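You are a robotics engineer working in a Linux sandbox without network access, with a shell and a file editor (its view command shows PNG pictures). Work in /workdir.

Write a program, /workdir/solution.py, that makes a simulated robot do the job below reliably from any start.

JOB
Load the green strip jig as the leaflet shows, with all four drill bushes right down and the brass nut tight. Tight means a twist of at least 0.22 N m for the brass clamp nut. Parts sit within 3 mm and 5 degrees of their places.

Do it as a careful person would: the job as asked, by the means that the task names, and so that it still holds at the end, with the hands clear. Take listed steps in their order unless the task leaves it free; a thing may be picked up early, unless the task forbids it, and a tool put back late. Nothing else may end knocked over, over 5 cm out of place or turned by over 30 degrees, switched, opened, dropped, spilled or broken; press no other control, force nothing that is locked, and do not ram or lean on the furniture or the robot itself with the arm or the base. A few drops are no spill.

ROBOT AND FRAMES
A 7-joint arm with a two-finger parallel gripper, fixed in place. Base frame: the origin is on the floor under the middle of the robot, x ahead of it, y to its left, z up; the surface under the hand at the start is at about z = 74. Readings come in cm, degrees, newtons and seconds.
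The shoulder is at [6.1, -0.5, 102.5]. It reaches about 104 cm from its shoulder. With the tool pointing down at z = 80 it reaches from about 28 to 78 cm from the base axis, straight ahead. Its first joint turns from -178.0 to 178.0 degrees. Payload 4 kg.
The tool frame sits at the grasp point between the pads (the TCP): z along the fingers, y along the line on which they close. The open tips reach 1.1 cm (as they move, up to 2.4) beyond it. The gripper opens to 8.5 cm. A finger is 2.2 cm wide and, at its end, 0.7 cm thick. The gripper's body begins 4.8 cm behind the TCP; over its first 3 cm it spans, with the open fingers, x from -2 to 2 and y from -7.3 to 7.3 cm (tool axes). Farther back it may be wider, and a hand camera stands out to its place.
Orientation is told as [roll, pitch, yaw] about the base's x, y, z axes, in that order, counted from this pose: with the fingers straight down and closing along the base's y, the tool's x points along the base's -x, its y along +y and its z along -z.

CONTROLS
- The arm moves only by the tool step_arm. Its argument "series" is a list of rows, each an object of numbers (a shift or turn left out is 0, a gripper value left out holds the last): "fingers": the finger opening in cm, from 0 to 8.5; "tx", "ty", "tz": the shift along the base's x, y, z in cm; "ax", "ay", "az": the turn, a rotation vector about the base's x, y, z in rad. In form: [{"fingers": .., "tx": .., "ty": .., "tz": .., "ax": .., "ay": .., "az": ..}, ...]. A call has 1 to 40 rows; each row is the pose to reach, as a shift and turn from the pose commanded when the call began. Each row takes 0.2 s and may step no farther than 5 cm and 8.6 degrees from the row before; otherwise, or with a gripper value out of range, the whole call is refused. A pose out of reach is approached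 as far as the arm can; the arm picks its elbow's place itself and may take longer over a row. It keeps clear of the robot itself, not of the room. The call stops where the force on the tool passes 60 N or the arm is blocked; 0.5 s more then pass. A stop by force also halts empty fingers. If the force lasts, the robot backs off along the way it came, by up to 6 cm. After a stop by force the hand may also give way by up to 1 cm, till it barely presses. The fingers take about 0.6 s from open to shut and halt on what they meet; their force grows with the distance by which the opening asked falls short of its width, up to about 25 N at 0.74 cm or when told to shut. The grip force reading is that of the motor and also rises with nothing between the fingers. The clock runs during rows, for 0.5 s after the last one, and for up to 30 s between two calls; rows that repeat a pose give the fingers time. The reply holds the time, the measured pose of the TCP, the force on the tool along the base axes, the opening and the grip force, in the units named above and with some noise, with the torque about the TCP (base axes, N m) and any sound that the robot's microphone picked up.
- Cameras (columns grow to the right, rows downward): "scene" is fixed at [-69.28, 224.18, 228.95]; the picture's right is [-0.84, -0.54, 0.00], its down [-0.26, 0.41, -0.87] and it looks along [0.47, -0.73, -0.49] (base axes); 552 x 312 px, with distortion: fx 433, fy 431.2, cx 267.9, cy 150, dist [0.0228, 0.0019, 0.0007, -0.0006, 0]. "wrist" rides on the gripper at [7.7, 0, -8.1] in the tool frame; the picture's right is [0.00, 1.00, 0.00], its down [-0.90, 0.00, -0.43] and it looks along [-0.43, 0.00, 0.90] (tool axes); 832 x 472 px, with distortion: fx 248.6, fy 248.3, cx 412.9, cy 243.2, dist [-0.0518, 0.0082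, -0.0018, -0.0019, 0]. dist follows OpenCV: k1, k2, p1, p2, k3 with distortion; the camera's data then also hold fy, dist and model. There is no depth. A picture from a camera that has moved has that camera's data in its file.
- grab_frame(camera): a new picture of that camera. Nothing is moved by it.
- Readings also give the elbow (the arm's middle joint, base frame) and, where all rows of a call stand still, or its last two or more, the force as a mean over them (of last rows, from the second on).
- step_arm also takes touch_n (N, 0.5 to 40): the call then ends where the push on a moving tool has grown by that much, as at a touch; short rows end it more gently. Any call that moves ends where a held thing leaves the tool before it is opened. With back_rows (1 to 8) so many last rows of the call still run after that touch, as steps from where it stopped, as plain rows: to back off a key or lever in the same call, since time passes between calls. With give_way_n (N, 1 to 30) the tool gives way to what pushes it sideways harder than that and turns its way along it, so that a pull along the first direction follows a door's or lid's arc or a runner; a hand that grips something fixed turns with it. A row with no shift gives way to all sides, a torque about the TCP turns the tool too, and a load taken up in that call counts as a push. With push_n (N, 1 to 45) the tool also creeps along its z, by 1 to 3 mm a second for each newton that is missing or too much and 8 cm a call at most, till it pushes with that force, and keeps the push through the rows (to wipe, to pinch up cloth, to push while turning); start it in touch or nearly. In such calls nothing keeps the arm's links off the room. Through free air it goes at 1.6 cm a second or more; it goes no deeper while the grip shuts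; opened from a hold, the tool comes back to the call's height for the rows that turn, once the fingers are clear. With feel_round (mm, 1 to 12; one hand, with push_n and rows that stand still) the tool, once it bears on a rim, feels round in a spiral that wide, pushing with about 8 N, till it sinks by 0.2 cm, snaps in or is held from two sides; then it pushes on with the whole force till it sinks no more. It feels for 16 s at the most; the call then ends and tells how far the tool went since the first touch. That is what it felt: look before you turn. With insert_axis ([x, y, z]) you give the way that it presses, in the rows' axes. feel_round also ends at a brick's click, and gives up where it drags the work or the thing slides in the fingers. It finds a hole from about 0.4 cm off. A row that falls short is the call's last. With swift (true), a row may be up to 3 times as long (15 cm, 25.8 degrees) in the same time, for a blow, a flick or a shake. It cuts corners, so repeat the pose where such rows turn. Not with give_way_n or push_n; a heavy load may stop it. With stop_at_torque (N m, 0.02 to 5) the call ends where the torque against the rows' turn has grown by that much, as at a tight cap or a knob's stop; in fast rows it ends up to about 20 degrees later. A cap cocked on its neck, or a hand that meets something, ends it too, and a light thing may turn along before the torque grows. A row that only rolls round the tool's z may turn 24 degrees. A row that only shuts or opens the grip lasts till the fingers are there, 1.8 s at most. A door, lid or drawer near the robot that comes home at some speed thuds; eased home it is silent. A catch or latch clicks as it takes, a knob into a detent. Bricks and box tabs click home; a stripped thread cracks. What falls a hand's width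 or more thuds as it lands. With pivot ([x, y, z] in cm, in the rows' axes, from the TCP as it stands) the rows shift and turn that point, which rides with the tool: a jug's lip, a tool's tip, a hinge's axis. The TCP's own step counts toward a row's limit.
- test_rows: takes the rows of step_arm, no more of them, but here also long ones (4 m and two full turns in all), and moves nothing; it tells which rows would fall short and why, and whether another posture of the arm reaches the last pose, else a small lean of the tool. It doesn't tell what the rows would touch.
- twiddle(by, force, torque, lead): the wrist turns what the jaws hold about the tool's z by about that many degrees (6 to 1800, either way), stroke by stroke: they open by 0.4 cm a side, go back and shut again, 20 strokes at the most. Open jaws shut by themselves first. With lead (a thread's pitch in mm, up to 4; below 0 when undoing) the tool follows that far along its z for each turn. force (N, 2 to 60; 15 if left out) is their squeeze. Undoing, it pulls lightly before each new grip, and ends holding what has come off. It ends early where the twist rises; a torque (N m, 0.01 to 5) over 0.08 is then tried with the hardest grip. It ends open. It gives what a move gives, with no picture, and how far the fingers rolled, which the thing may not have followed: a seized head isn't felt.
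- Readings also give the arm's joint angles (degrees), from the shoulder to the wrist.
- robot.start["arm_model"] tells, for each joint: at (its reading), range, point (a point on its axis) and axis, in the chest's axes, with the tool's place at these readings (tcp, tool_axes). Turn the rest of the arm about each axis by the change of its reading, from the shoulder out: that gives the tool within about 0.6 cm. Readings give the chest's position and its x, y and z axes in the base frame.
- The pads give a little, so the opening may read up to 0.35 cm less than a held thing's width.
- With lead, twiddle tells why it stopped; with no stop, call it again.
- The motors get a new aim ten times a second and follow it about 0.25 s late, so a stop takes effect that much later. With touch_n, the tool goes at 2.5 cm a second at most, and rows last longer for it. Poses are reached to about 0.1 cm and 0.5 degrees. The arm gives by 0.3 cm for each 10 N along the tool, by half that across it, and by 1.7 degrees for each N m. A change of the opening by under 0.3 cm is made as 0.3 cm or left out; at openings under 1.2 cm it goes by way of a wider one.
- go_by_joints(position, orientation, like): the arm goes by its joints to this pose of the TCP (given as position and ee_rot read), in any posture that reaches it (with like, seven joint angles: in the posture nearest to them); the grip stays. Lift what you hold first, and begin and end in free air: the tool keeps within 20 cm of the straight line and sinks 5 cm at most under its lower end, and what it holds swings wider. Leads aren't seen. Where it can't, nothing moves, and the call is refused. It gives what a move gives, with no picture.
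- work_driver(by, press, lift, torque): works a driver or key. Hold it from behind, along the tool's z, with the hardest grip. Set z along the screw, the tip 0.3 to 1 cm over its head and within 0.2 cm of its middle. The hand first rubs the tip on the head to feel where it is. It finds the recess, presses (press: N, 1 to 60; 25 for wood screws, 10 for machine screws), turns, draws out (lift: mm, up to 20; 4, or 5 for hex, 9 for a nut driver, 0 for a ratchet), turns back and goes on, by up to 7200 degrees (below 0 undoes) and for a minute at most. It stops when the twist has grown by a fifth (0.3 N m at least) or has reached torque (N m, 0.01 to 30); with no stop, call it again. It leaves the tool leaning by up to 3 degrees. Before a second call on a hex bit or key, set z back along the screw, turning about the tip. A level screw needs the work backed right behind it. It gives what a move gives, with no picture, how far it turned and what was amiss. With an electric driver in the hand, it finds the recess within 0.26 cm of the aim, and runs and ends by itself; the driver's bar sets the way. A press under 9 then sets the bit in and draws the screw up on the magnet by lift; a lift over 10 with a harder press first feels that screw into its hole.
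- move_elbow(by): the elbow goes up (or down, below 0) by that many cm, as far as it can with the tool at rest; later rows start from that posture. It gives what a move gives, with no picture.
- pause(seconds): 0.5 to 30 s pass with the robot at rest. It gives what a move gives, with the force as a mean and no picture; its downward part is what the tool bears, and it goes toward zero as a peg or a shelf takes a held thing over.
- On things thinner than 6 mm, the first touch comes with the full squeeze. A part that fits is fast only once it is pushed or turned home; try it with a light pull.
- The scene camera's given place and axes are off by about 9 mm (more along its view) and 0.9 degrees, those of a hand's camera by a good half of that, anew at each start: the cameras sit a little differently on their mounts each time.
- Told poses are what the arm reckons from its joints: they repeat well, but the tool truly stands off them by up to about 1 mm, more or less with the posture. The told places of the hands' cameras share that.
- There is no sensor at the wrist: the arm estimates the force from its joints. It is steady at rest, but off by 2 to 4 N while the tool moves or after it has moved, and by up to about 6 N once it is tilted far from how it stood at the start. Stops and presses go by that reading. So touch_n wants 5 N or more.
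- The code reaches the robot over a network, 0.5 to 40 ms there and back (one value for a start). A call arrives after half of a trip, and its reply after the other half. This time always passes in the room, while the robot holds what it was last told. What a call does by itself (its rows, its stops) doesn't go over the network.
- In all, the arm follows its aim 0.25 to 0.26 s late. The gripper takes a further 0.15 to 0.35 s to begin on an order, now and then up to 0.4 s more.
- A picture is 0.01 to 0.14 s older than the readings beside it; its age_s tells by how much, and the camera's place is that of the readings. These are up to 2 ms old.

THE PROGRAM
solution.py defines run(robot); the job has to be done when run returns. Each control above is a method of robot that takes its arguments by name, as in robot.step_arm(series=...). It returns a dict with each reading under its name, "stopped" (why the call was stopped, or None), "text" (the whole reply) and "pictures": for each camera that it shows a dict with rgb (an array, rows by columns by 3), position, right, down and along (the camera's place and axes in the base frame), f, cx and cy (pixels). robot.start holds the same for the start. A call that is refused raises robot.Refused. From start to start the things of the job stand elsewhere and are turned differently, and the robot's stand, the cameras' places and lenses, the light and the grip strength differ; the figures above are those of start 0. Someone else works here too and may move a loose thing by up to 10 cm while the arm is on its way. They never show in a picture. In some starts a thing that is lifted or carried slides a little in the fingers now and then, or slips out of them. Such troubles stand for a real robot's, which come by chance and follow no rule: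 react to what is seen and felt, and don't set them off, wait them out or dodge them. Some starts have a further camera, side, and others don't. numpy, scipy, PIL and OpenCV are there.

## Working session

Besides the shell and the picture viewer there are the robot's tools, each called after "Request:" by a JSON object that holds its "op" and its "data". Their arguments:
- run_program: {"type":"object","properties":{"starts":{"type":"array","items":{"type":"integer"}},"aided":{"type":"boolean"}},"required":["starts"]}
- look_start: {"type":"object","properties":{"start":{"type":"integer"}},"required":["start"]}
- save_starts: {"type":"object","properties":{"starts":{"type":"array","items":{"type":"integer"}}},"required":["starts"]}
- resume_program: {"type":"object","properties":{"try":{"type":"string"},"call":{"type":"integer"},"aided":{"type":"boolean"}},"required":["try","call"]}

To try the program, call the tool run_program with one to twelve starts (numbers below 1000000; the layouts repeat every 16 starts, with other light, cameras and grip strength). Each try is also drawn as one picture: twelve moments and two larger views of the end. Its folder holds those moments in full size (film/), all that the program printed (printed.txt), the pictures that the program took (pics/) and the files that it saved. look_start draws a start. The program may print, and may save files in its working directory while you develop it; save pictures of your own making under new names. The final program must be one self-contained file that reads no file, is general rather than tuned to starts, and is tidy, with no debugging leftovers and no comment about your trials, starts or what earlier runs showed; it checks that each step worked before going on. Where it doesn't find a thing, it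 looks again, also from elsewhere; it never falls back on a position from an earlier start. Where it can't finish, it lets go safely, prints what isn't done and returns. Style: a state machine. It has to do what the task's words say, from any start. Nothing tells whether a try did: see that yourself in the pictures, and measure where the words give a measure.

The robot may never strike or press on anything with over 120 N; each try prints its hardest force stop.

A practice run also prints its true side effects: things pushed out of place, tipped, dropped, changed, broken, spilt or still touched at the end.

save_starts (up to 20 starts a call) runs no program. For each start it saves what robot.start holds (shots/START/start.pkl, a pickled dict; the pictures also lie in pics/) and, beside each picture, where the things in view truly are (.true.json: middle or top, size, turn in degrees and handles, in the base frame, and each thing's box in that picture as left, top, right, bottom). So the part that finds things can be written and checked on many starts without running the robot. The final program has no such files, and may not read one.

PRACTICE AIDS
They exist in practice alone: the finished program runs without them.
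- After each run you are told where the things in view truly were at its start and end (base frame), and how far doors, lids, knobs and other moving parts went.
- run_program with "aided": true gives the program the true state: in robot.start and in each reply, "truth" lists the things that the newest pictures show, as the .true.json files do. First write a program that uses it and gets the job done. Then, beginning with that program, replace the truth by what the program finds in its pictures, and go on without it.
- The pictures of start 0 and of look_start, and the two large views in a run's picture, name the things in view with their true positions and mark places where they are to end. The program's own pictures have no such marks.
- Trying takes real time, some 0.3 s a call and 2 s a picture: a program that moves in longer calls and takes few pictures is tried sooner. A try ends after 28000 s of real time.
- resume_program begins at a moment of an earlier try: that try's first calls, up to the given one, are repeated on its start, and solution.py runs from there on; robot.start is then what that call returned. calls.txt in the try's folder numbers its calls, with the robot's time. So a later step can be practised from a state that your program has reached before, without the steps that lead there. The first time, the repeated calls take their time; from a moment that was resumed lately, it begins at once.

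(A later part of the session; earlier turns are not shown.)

View /workdir/dev/m0.png

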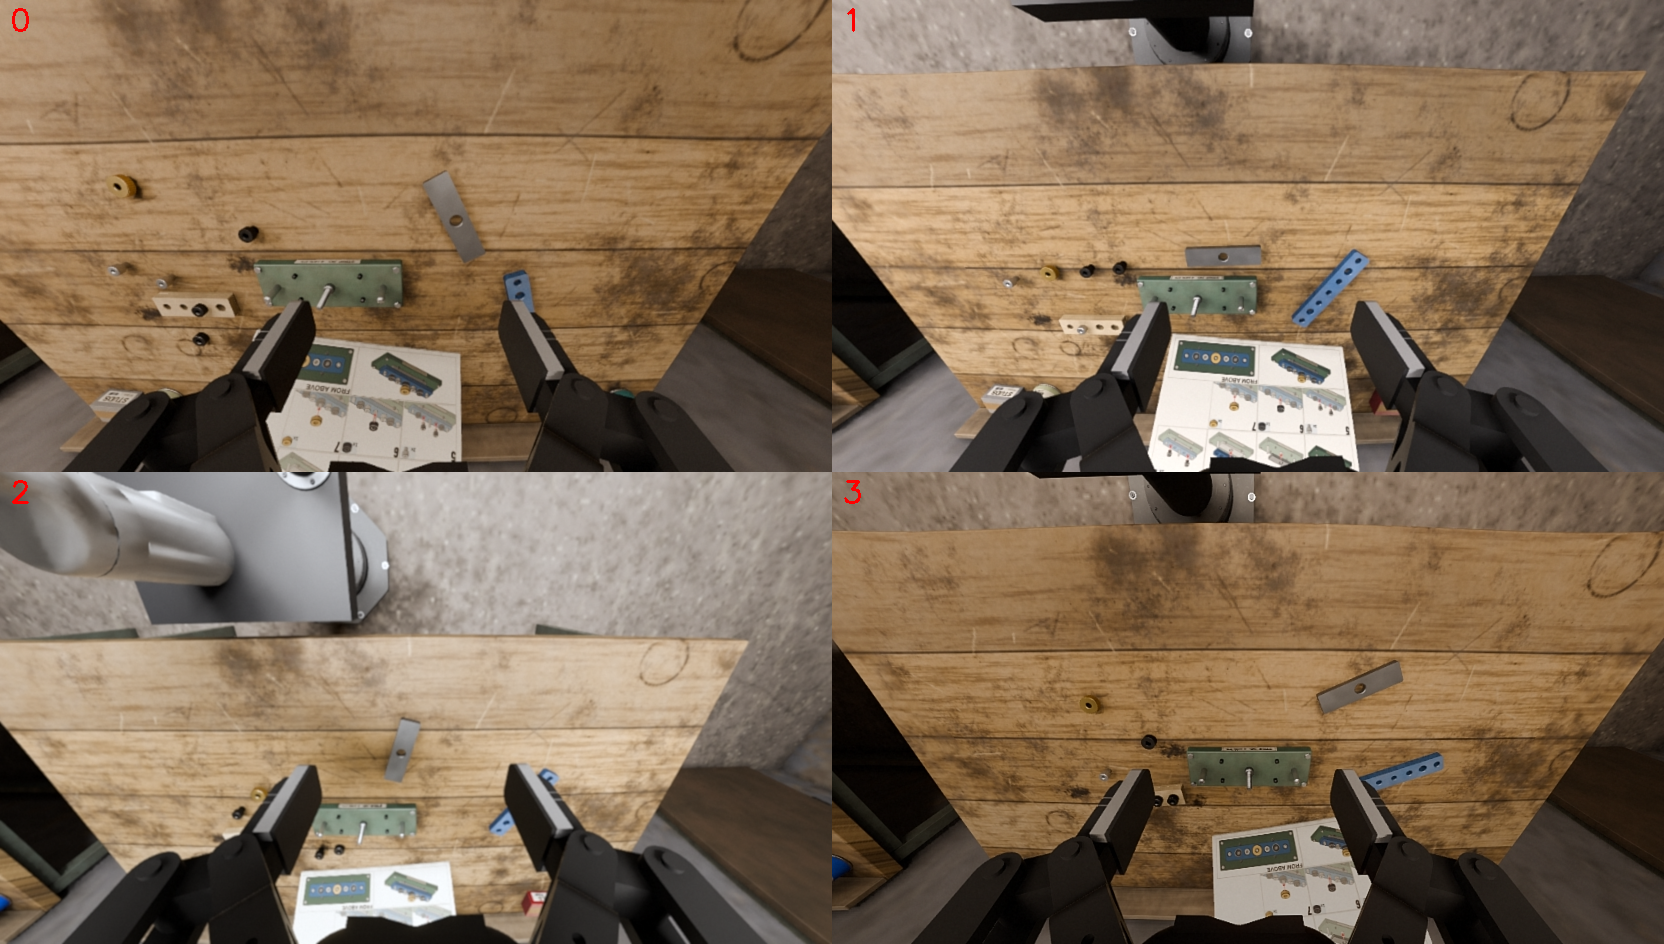

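View /workdir/dev/m1.png

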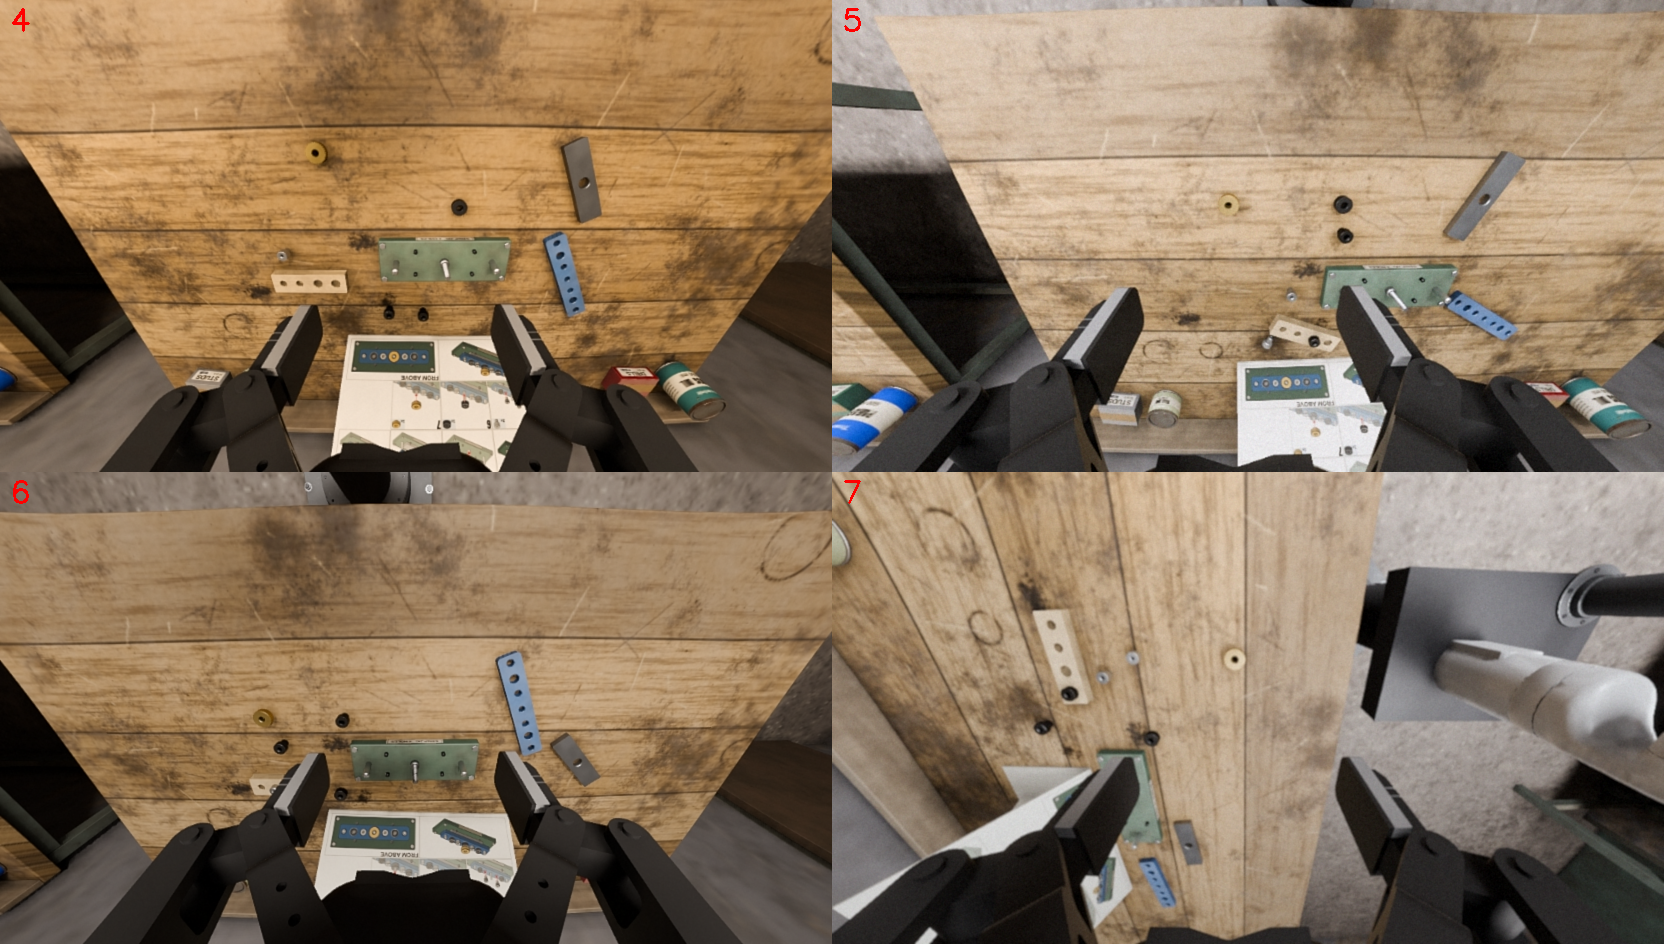

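View /workdir/dev/m2.png

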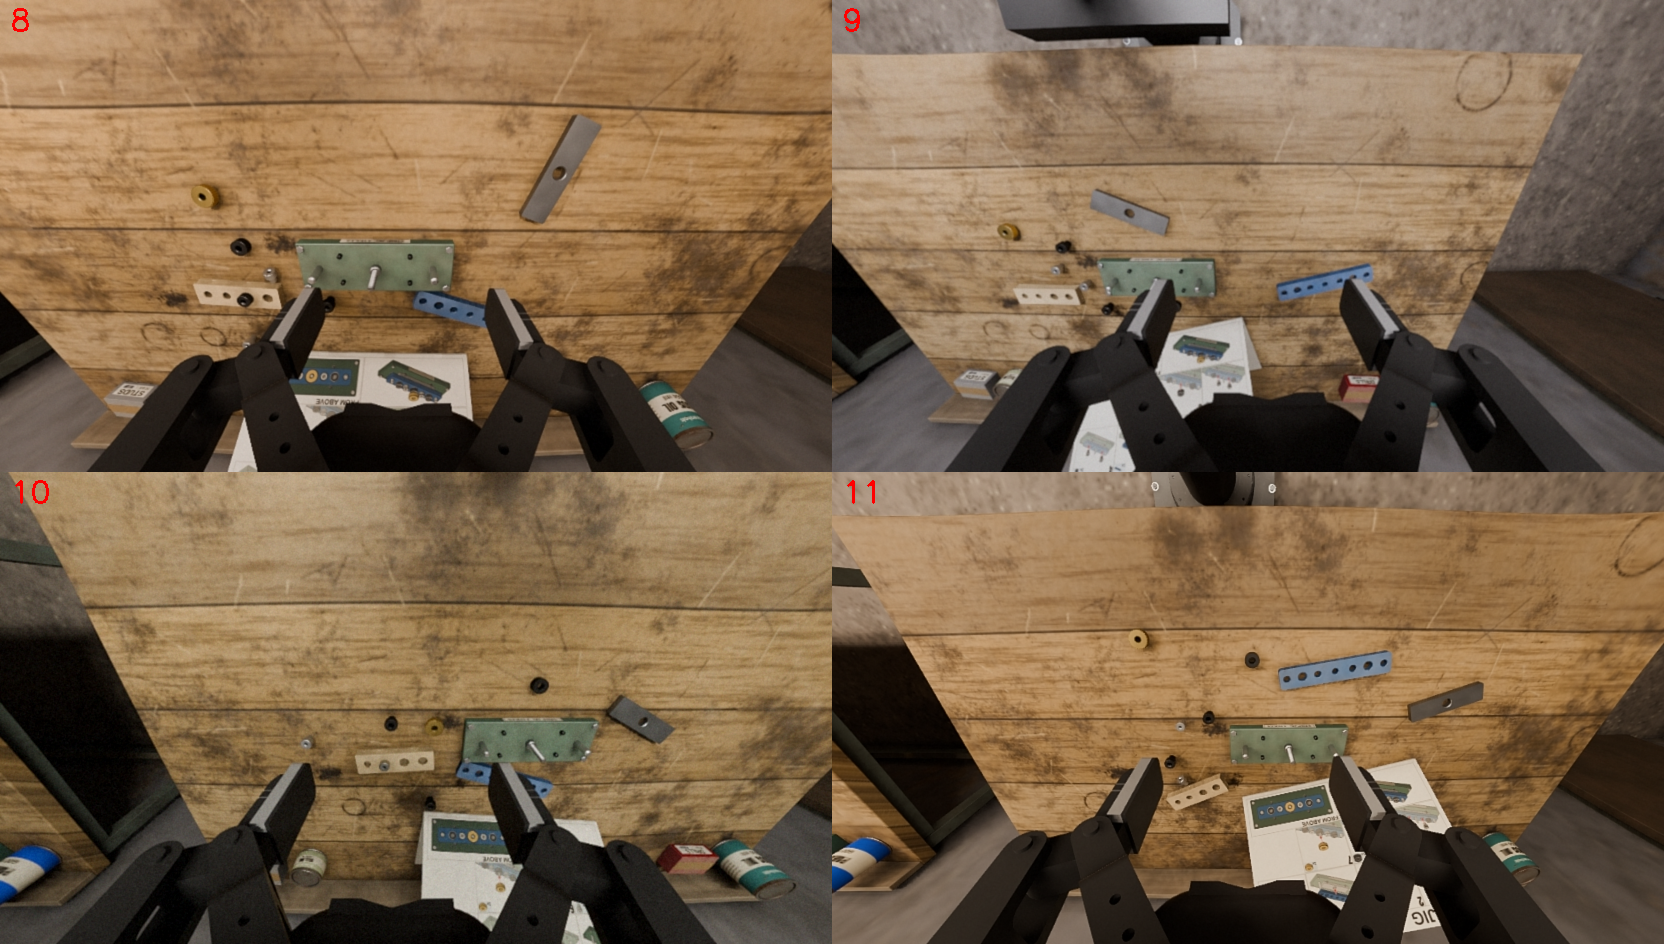

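View /workdir/dev/m3.png

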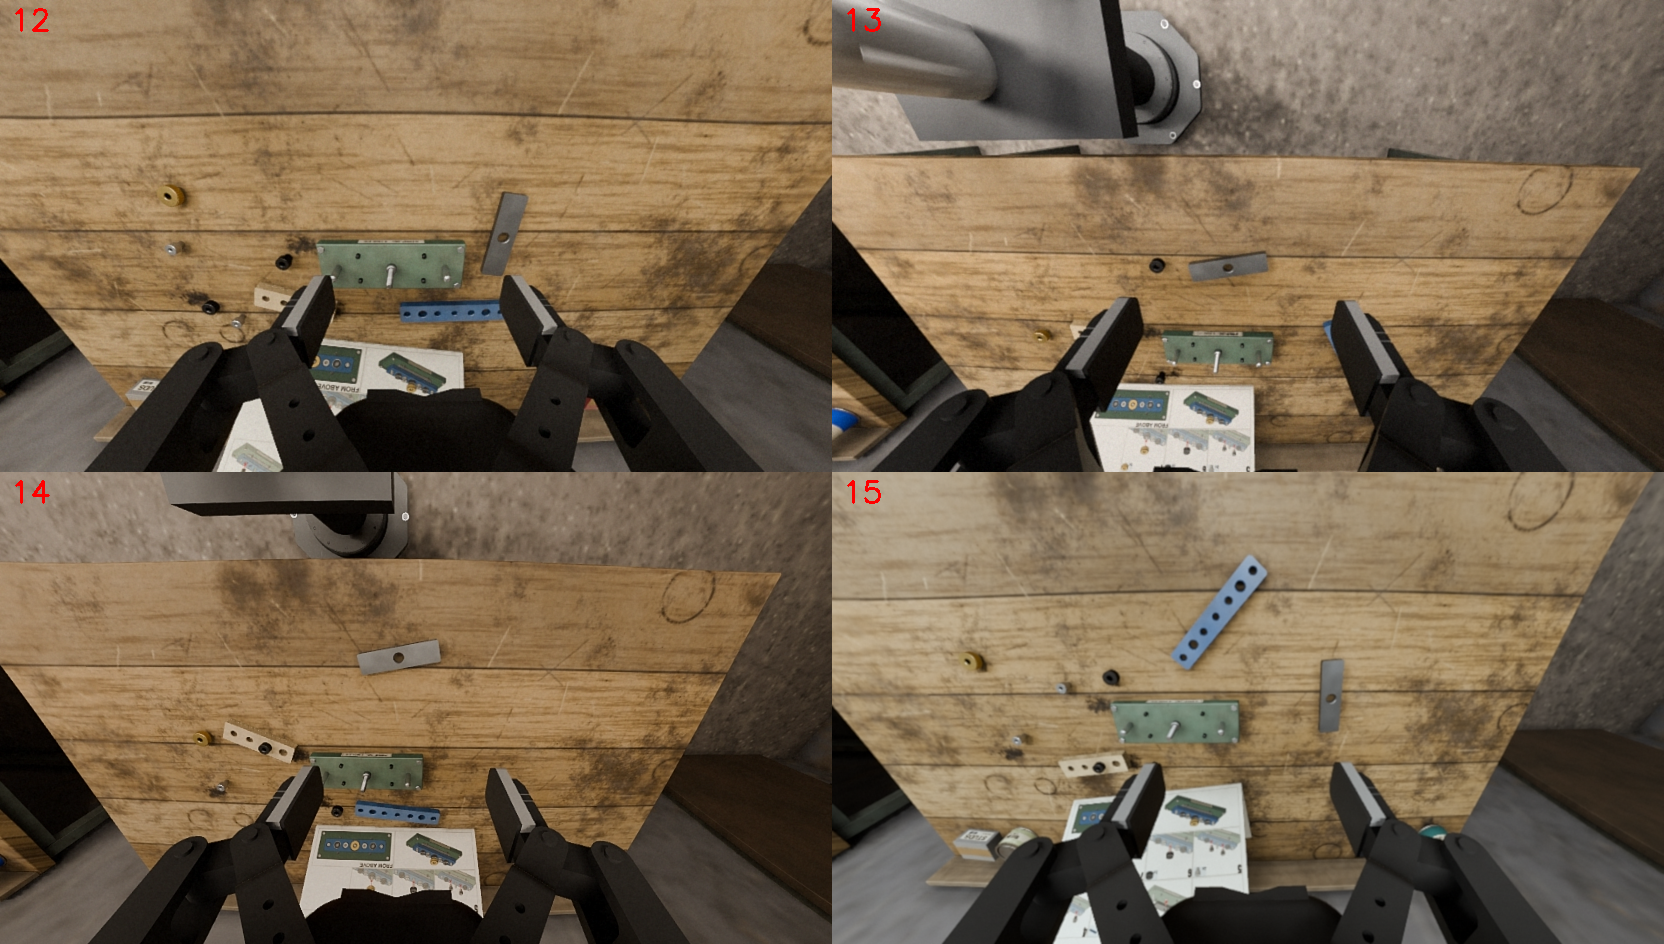

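```bash
cd /workdir && cat > dev/base.py <<'E'
import numpy as np, cv2, pickle
from scipy.spatial.transform import Rotation as Rot
R0=np.diag([-1.,1.,-1.])
def rot_of(r):
    return Rot.from_euler('xyz',r['ee_rot'],degrees=True).as_matrix()@R0
def down(yaw=0,pitch=0,roll=0):
    return Rot.from_euler('z',yaw,degrees=True).as_matrix()@Rot.from_euler('xy',[roll,pitch],degrees=True).as_matrix()@R0
class Arm:
    def __init__(s,robot):
        s.r=robot; s.last=robot.start; s.p=np.array(robot.start['position'],float); s.R=rot_of(robot.start); s.n=0
    def rows(s,p,R,step=4.5,ang=8,fingers=None):
        d=np.array(p,float)-s.p; rv=Rot.from_matrix(R@s.R.T).as_rotvec()
        n=int(max(1,np.ceil(np.linalg.norm(d)/step),np.ceil(np.degrees(np.linalg.norm(rv))/ang)))
        out=[]
        for i in range(1,n+1):
            k=i/n
            row=dict(tx=d[0]*k,ty=d[1]*k,tz=d[2]*k,ax=rv[0]*k,ay=rv[1]*k,az=rv[2]*k)
            if fingers is not None: row['fingers']=fingers
            out.append({a:float(b) for a,b in row.items()})
        return out
    def go(s,p,R=None,step=4.5,fingers=None,hold=0,quiet=False,**kw):
        R=s.R if R is None else R
        rows=s.rows(p,R,step,fingers=fingers)
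        rows+= [rows[-1]]*hold
        r=s.r.step_arm(series=rows,**kw); s.last=r
        if r['stopped'] or np.linalg.norm(np.array(r['position'])-p)>0.7:
            s.p=np.array(r['position'],float); s.R=rot_of(r)
        else:
            s.p=np.array(p,float); s.R=R
        if not quiet: print('go',np.round(p,2),'->',r['position'],r['ee_rot'],r['wrist_force'],r['grip_width'],r['stopped'],r['joint angles'])
        return r
    def snap(s,name=None):
        r=s.r.grab_frame(camera='wrist')
        pickle.dump(r,open(f'snap_{name or s.n}.pkl','wb')); s.n+=1
        return r
E
cat dev/base.py > solution.py; cat >> solution.py <<'E'
def run(robot):
    a=Arm(robot)
    print(robot.start.get('truth'))
    r=a.go([60,12,100],down(0,-30))
    print(r.keys()); print(r['text']); print(r['pictures'].keys())
    r=a.snap(); print(r.keys()); print(r['text'])
    a.go([70,12,96],down(0,-50),fingers=0); a.snap()
    a.go([72,12,98],down(0,-70)); a.snap()
    a.go([72,12,88],down(0,-70)); a.snap()
    a.go([60,12,95],down(0,0),fingers=8.5); 
    a.go([66,12,88],down(0,0)); a.snap()
    print(robot.test_rows(series=[dict(tx=30,tz=-10)]))
E
```

```text
(no output)
```

Request:
{"op": "run_program", "data": {"starts": [0], "aided": true}}

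```text
start 0: the program ran to its end; ended at 12 s after 12 calls; force stops 0; side effects: none; picture: runs/002_start0/film.png
truly, at the start (base frame, cm): steel wear strip middle [54.3, 31.0, 74.6], turned 28.0 degrees; blue bush plate middle [74.4, 45.5, 74.7], turned 19.0 degrees; large drill bush middle [56.0, -1.7, 75.3], turned -137.0 degrees; large drill bush middle [71.0, -15.2, 75.9], turned -90.0 degrees; small drill bush middle [65.3, -20.2, 75.3], turned -15.0 degrees; small drill bush middle [62.7, -28.0, 75.3], turned 170.0 degrees; clamp collar middle [80.5, -20.4, 74.7], turned 169.0 degrees; brass clamp nut middle [48.2, -20.1, 74.9], turned 122.0 degrees
truly, at the end (base frame, cm): steel wear strip middle [54.3, 31.0, 74.6], turned 28.0 degrees; blue bush plate middle [74.4, 45.5, 74.7], turned 19.0 degrees; large drill bush middle [56.0, -1.7, 75.3], turned -137.0 degrees; large drill bush middle [71.0, -15.2, 75.9], turned -90.0 degrees; small drill bush middle [65.3, -20.2, 75.3], turned -15.0 degrees; small drill bush middle [62.7, -28.0, 75.3], turned 170.0 degrees; clamp collar middle [80.5, -20.4, 74.7], turned 169.0 degrees; leaflet middle [90.6, 11.8, 87.3], turned -99.0 degrees; drill bush block middle [71.0, -17.0, 74.9], turned -90.0 degrees
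.9]
joints allow a turn about the tool's z of: [360.0, -60.0]
chest position: [-0.0, 0.0, 102.47]
chest axes: [[1.0, 0.0, 0.0], [0.0, 1.0, 0.0], [0.0, 0.0, 1.0]]
dict_keys([])
dict_keys(['stopped', 'text', 'taken', 'truth', 'pictures'])
taken
go [70 12 96] -> [69.99, 12.0, 96.0] [0.1, -50.1, 0.1] [0.3, 0.8, 0.3] 0.0 None [49.3, 36.5, 49.1, 109.2, 63.2, -13.8, 92.8]
go [72 12 98] -> [71.96, 12.03, 98.0] [-0.2, -70.0, 0.1] [0.3, 1.5, 0.6] 0.0 None [64.0, 63.0, 78.4, 118.9, 26.1, -44.8, 101.8]
go [72 12 88] -> [72.0, 11.97, 88.01] [-0.2, -70.1, 0.0] [0.7, 0.8, 0.3] 0.0 None [61.9, 78.3, 72.3, 119.4, 11.0, -51.3, 101.7]
go [60 12 95] -> [59.94, 11.96, 95.04] [0.1, -0.3, -0.2] [-0.9, 1.0, 0.9] 8.48 None [-8.0, 43.2, -40.8, 70.7, 27.5, 75.4, 148.2]
go [66 12 88] -> [65.99, 12.04, 87.96] [0.1, -0.1, -0.2] [-0.2, 0.0, 0.8] 8.48 None [-4.4, 54.3, -37.6, 60.8, 31.0, 73.8, 150.6]
{'stopped': None, 'text': 'would fall short: row 1 (row 1: joint 4 at its end (1 is at the shoulder); short by 19.3 cm and 0.0 degrees; no clear posture reaches the last pose from here)', 'would fall short': 'row 1 (row 1: joint 4 at its end (1 is at the shoulder); short by 19.3 cm and 0.0 degrees; no clear posture reaches the last pose from here)', 'truth': [{'name': 'steel wear strip', 'centre': [54.3, 31.0, 74.6], 'size': [15.0, 4.0, 1.2], 'yaw': 28.0, 'tilt': 0, 'foot_top_z': [74.0, 75.2]}, {'name': 'blue bush plate', 'centre': [74.4, 45.5, 74.7], 'size': [21.2, 4.0, 1.4], 'yaw': 19.0, 'tilt': 0, 'foot_top_z': [74.0, 75.4]}, {'name': 'large drill bush', 'centre': [56.0, -1.7, 75.3], 'size': [2.4, 2.4, 2.6], 'yaw': -137.0, 'tilt': 0, 'foot_top_z': [74.0, 76.6]}, {'name': 'large drill bush', 'centre': [71.0, -15.2, 75.9], 'size': [2.4, 2.4, 2.6], 'yaw': -90.0, 'tilt': 0, 'foot_top_z': [74.6, 77.2]}, {'name':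 'small drill bush', 'centre': [65.3, -20.2, 75.3], 'size': [2.0, 2.0, 2.6], 'yaw': -15.0, 'tilt': 0, 'foot_top_z': [74.0, 76.6]}, {'name': 'small drill bush', 'centre': [62.7, -28.0, 75.3], 'size': [2.0, 2.0, 2.6], 'yaw': 170.0, 'tilt': 0, 'foot_top_z': [74.0, 76.6]}, {'name': 'clamp collar', 'centre': [80.5, -20.4, 74.7], 'size': [2.8, 2.8, 1.4], 'yaw': 169.0, 'tilt': 0, 'foot_top_z': [74.0, 75.4]}, {'name': 'leaflet', 'centre': [90.6, 11.8, 87.3], 'size': [42.0, 19.3, 26.5], 'yaw': -99.0, 'tilt': 0, 'foot_top_z': [74.0, 100.5]}, {'name': 'drill bush block', 'centre': [71.0, -17.0, 74.9], 'size': [15.0, 4.4, 1.9], 'yaw': -90.0, 'tilt': 0, 'foot_top_z': [74.0, 75.9]}], 'pictures': {}}
```

```bash
cd /workdir && ls -R runs/002_start0 && cat runs/002_start0/printed.txt | cut -c1-600 && cat runs/002_start0/calls.txt
```

```text
runs/002_start0:
calls.txt
film
film.png
pics
printed.txt
snap_0.pkl
snap_1.pkl
snap_2.pkl
snap_3.pkl
snap_4.pkl
solution.py

runs/002_start0/film:
00_0s.png
01_0s.png
02_6s.png
03_6s.png
04_6s.png
05_6s.png
06_11s.png
07_11s.png
08_11s.png
09_11s.png
10_12s.png
11_12s.png

runs/002_start0/pics:
000_scene.json
000_scene.png
000_wrist.json
000_wrist.png
002_wrist.json
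002_wrist.png
004_wrist.json
004_wrist.png
007_wrist.json
007_wrist.png
009_wrist.json
009_wrist.png
013_wrist.json
013_wrist.png
[{'name': 'steel wear strip', 'centre': [54.3, 31.0, 74.6], 'size': [15.0, 4.0, 1.2], 'yaw': 28.0, 'tilt': 0, 'foot_top_z': [74.0, 75.2]}, {'name': 'blue bush plate', 'centre': [74.4, 45.5, 74.7], 'size': [21.2, 4.0, 1.4], 'yaw': 19.0, 'tilt': 0, 'foot_top_z': [74.0, 75.4]}, {'name': 'large drill bush', 'centre': [56.0, -1.7, 75.3], 'size': [2.4, 2.4, 2.6], 'yaw': -137.0, 'tilt': 0, 'foot_top_z': [74.0, 76.6]}, {'name': 'large drill bush', 'centre': [71.0, -15.2, 75.9], 'size': [2.4, 2.4, 2.6], 'yaw': -90.0, 'tilt': 0, 'foot_top_z': [74.6, 77.2]}, {'name': 'small drill bush', 'centre': [65.3, 
go [ 60  12 100] -> [59.99, 11.97, 100.03] [0.2, -29.9, -0.2] [-0.3, 0.8, -0.3] 8.51 None [-4.4, 20.8, -28.8, 100.9, 34.5, 36.4, 135.9]
dict_keys(['stopped', 'text', 'time', 'position', 'ee_rot', 'wrist_force', 'ft_torque', 'grip_width', 'grip_force', 'joint angles', 'elbow', "joints allow a turn about the tool's z of", 'chest position', 'chest axes', 'truth', 'pictures'])
time: 1.7
position: [59.99, 11.97, 100.03]
ee_rot: [0.2, -29.9, -0.2]
wrist_force: [-0.3, 0.8, -0.3]
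ft_torque: [-0.12, 0.08, -0.1]
grip_width: 8.51
grip_force: 0.0
joint angles: [-4.4, 20.8, -28.8, 100.9, 34.5, 36.4, 135.9]
elbow: [20.62, -1.7, 141.9]
joints allow a turn about the tool's z of: [360.0, -60.0]
chest position: [-0.0, 0.0, 102.47]
chest axes: [[1.0, 0.0, 0.0], [0.0, 1.0, 0.0], [0.0, 0.0, 1.0]]
dict_keys([])
dict_keys(['stopped', 'text', 'taken', 'truth', 'pictures'])
taken
go [70 12 96] -> [69.99, 12.0, 96.0] [0.1, -50.1, 0.1] [0.3, 0.8, 0.3] 0.0 None [49.3, 36.5, 49.1, 109.2, 63.2, -13.8, 92.8]
go [72 12 98] -> [71.96, 12.03, 98.0] [-0.2, -70.0, 0.1] [0.3, 1.5, 0.6] 0.0 None [64.0, 63.0, 78.4, 118.9, 26.1, -44.8, 101.8]
go [72 12 88] -> [72.0, 11.97, 88.01] [-0.2, -70.1, 0.0] [0.7, 0.8, 0.3] 0.0 None [61.9, 78.3, 72.3, 119.4, 11.0, -51.3, 101.7]
go [60 12 95] -> [59.94, 11.96, 95.04] [0.1, -0.3, -0.2] [-0.9, 1.0, 0.9] 8.48 None [-8.0, 43.2, -40.8, 70.7, 27.5, 75.4, 148.2]
go [66 12 88] -> [65.99, 12.04, 87.96] [0.1, -0.1, -0.2] [-0.2, 0.0, 0.8] 8.48 None [-4.4, 54.3, -37.6, 60.8, 31.0, 73.8, 150.6]
{'stopped': None, 'text': 'would fall short: row 1 (row 1: joint 4 at its end (1 is at the shoulder); short by 19.3 cm and 0.0 degrees; no clear posture reaches the last pose from here)', 'would fall short': 'row 1 (row 1: joint 4 at its end (1 is at the shoulder); short by 19.3 cm and 0.0 degrees; no clear posture reaches the last pose from here)', 'truth': [{'name': 'steel wear strip', 'centre': [54.3, 31.0, 74.6], 'size': [15.0, 4.0, 1.2], 'yaw': 28.0, 'tilt': 0, 'foot_top_z': [74.0, 75.2]}, {'name': 'blue bush plate', 'centre': [74.4, 45.5, 74.7], 'size': [21.2, 4.0, 1.4], 'yaw': 19.0, 'ti
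1 1.7 s step_arm
2 1.8 s grab_frame
3 4.3 s step_arm
4 4.3 s grab_frame
5 5.8 s step_arm
6 5.8 s grab_frame
7 7.0 s step_arm
8 7.0 s grab_frame
9 10.9 s step_arm
10 12.0 s step_arm
11 12.0 s grab_frame
12 12.1 s test_rows
```

View /workdir/runs/002_start0/film.png

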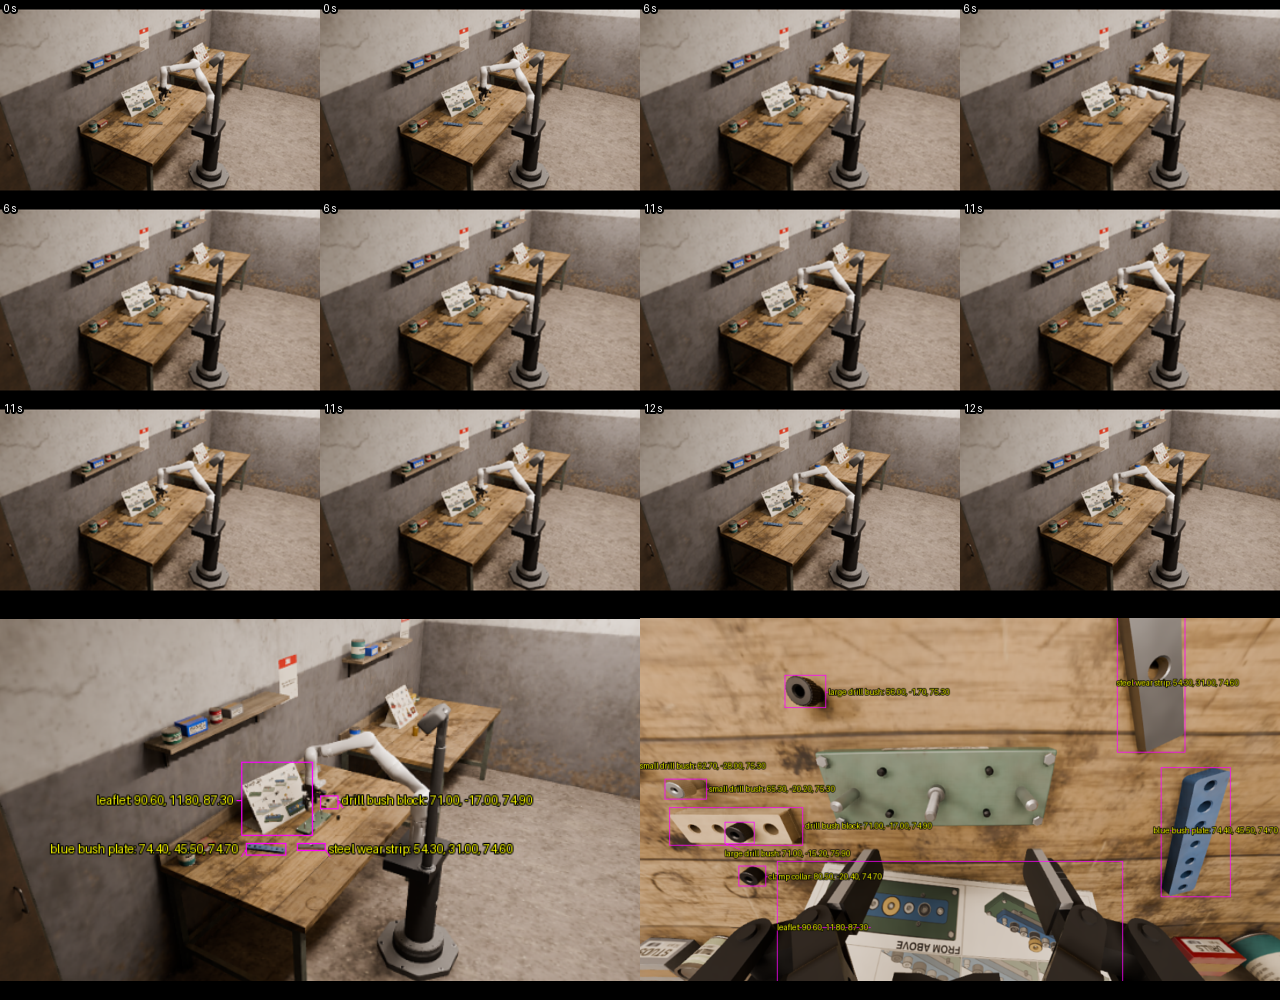

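```bash
cd /workdir && python3 -c "
import cv2,numpy as np
ims=[cv2.imread(f'runs/002_start0/pics/{n}_wrist.png')[::-1,::-1] for n in ['002','004','007','009']]
cv2.imwrite('dev/v.png',np.vstack([np.hstack(ims[:2]),np.hstack(ims[2:])]))
cv2.imwrite('dev/v2.png',cv2.resize(ims[2][100:,150:700],None,fx=3,fy=3,interpolation=cv2.INTER_CUBIC))
"
```

```text
(no output)
```

View /workdir/dev/v.png

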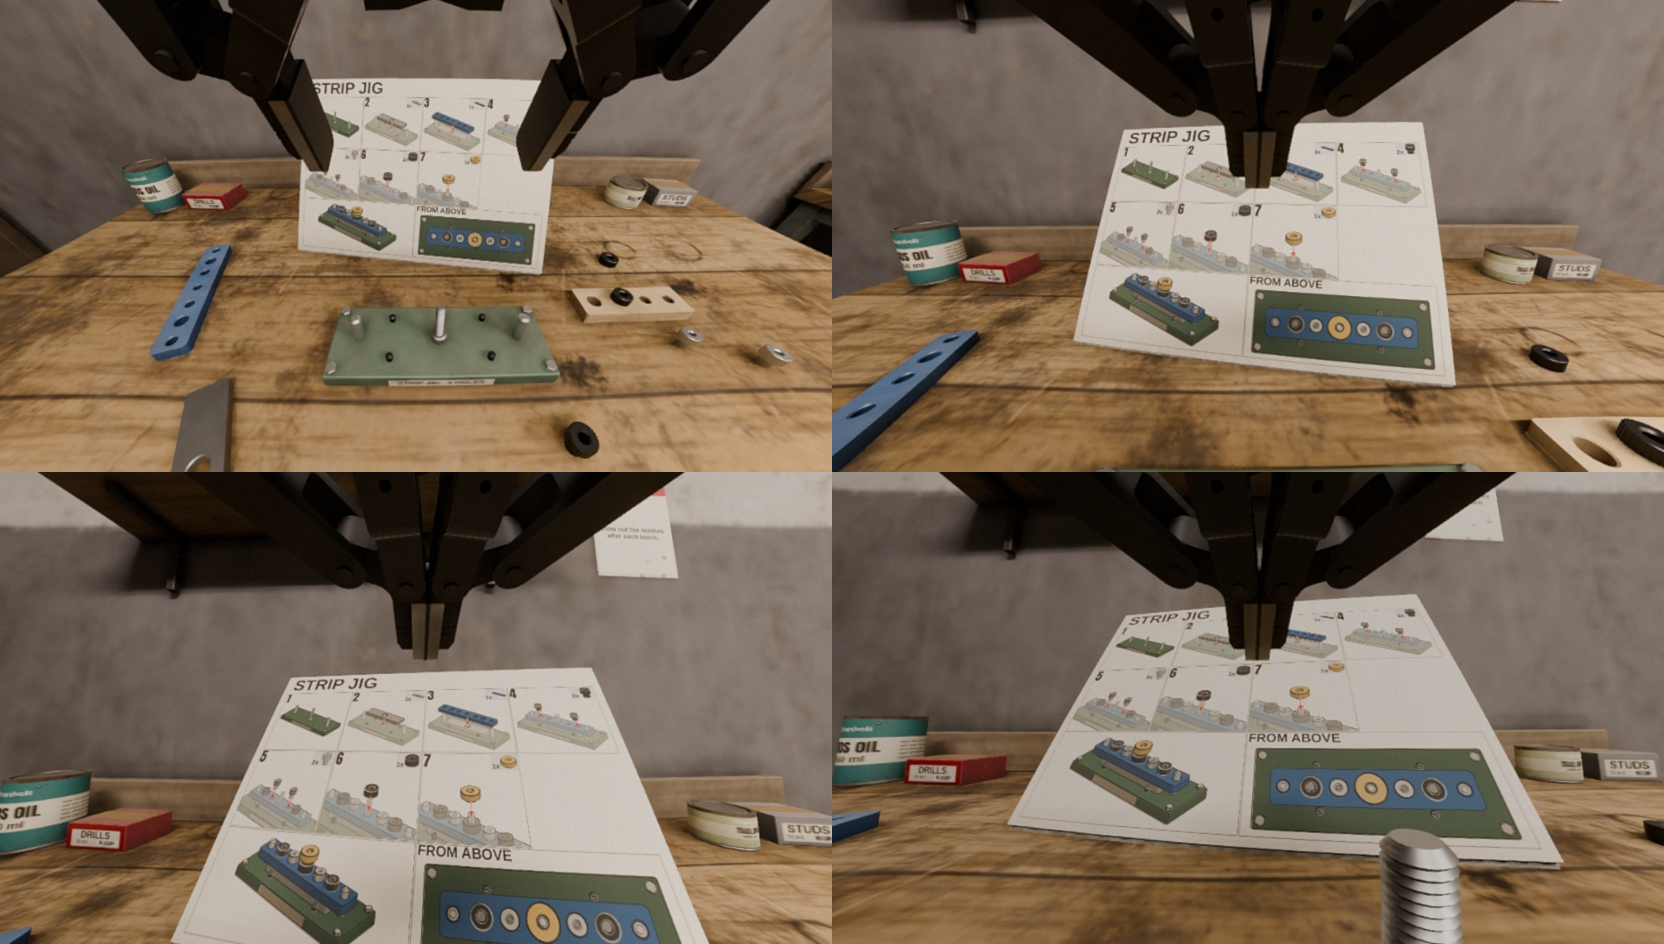

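```bash
cd /workdir && python3 -c "
import cv2,numpy as np
ims=[cv2.imread(f'runs/002_start0/pics/{n}_wrist.png')[::-1,::-1] for n in ['002','004','007','009']]
cv2.imwrite('dev/v2.png',cv2.resize(ims[2][190:,170:710],None,fx=3,fy=3,interpolation=cv2.INTER_CUBIC))
cv2.imwrite('dev/v.png',cv2.resize(cv2.imread('runs/002_start0/pics/013_wrist.png'),None,fx=2,fy=2,interpolation=cv2.INTER_CUBIC))
"
```

```text
(no output)
```

View /workdir/dev/v2.png

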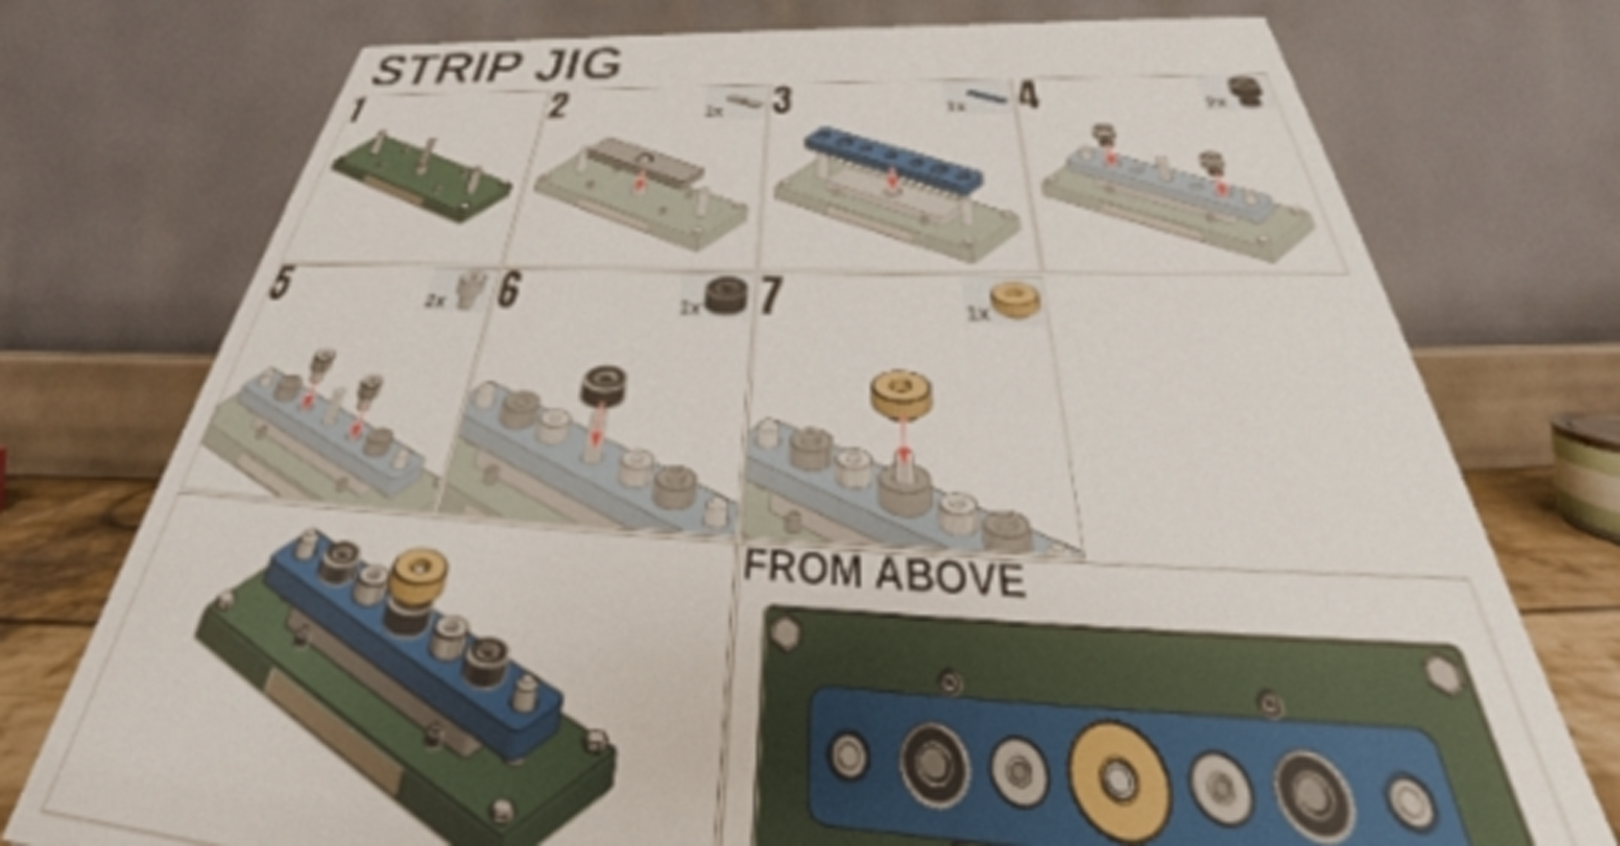

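View /workdir/dev/v.png

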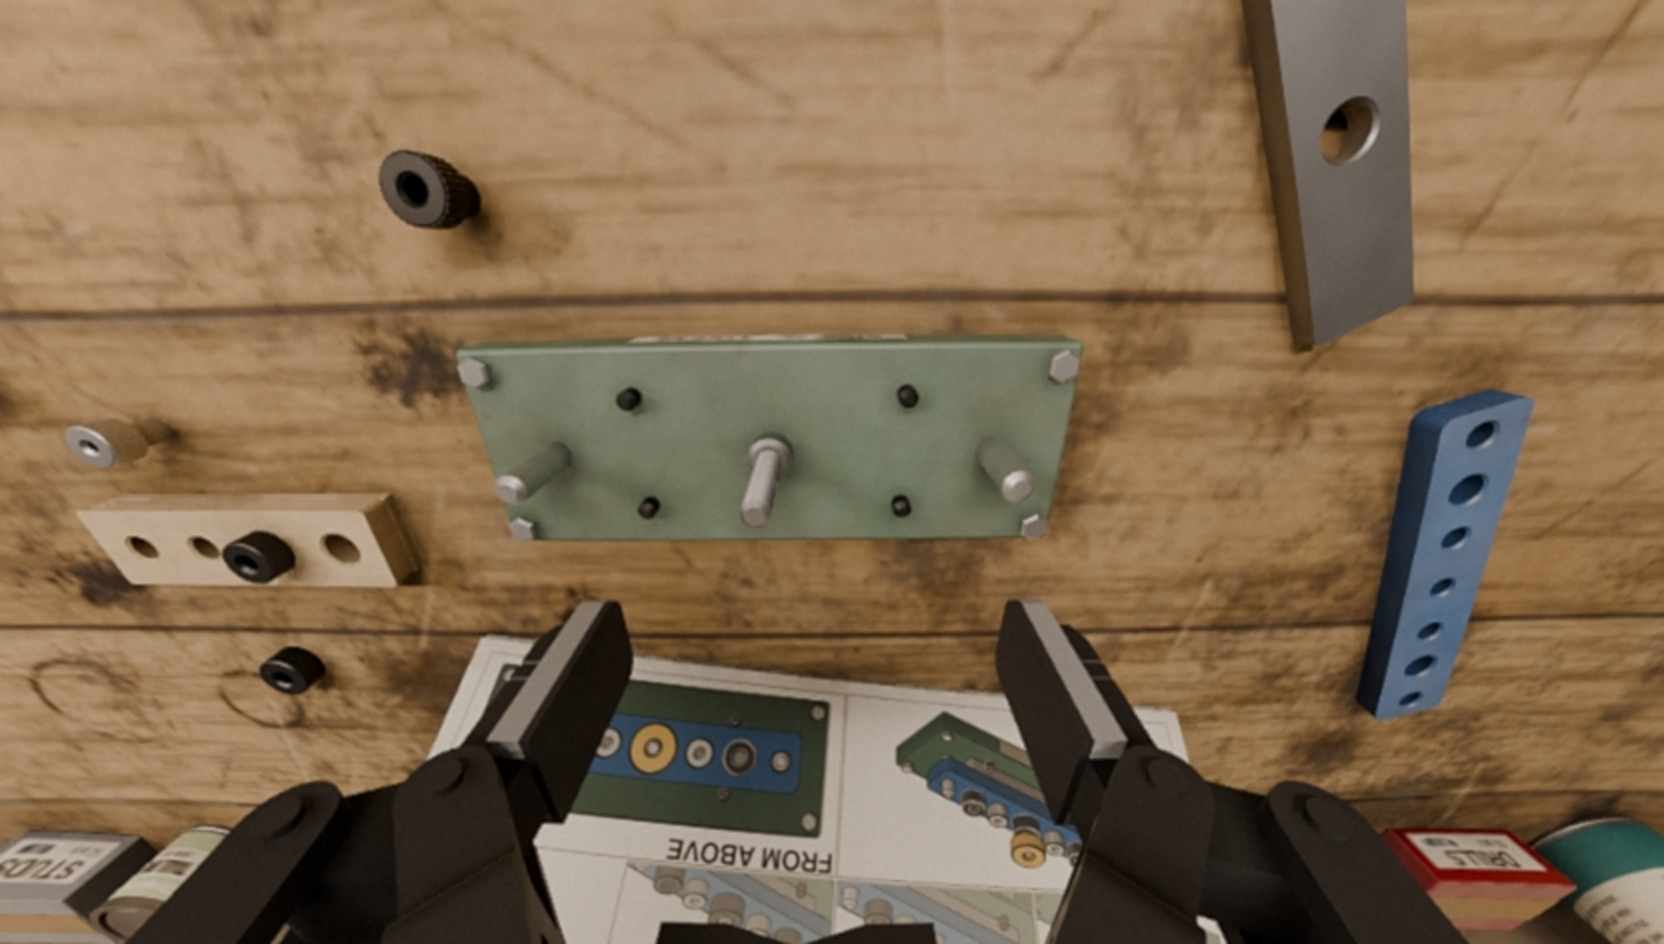

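Request:
{"op": "save_starts", "data": {"starts": [16,17,18,19,20,21,23,37,40,43,100,1001,5002,77777,123456,999999]}}

```text
shots/16: start.pkl, pics/000_scene.true.json, pics/000_wrist.true.json
shots/17: start.pkl, pics/000_scene.true.json, pics/000_wrist.true.json
shots/18: start.pkl, pics/000_scene.true.json, pics/000_wrist.true.json
shots/19: start.pkl, pics/000_scene.true.json, pics/000_wrist.true.json
shots/20: start.pkl, pics/000_scene.true.json, pics/000_wrist.true.json
shots/21: start.pkl, pics/000_scene.true.json, pics/000_wrist.true.json, pics/000_side.true.json
shots/23: start.pkl, pics/000_scene.true.json, pics/000_wrist.true.json, pics/000_side.true.json
shots/37: start.pkl, pics/000_scene.true.json, pics/000_wrist.true.json
shots/40: start.pkl, pics/000_scene.true.json, pics/000_wrist.true.json
shots/43: start.pkl, pics/000_scene.true.json, pics/000_wrist.true.json
shots/100: start.pkl, pics/000_scene.true.json, pics/000_wrist.true.json
shots/1001: start.pkl, pics/000_scene.true.json, pics/000_wrist.true.json
shots/5002: start.pkl, pics/000_scene.true.json, pics/000_wrist.true.json
shots/77777: start.pkl, pics/000_scene.true.json, pics/000_wrist.true.json
shots/123456: start.pkl, pics/000_scene.true.json, pics/000_wrist.true.json
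shots/999999: start.pkl, pics/000_scene.true.json, pics/000_wrist.true.json
```

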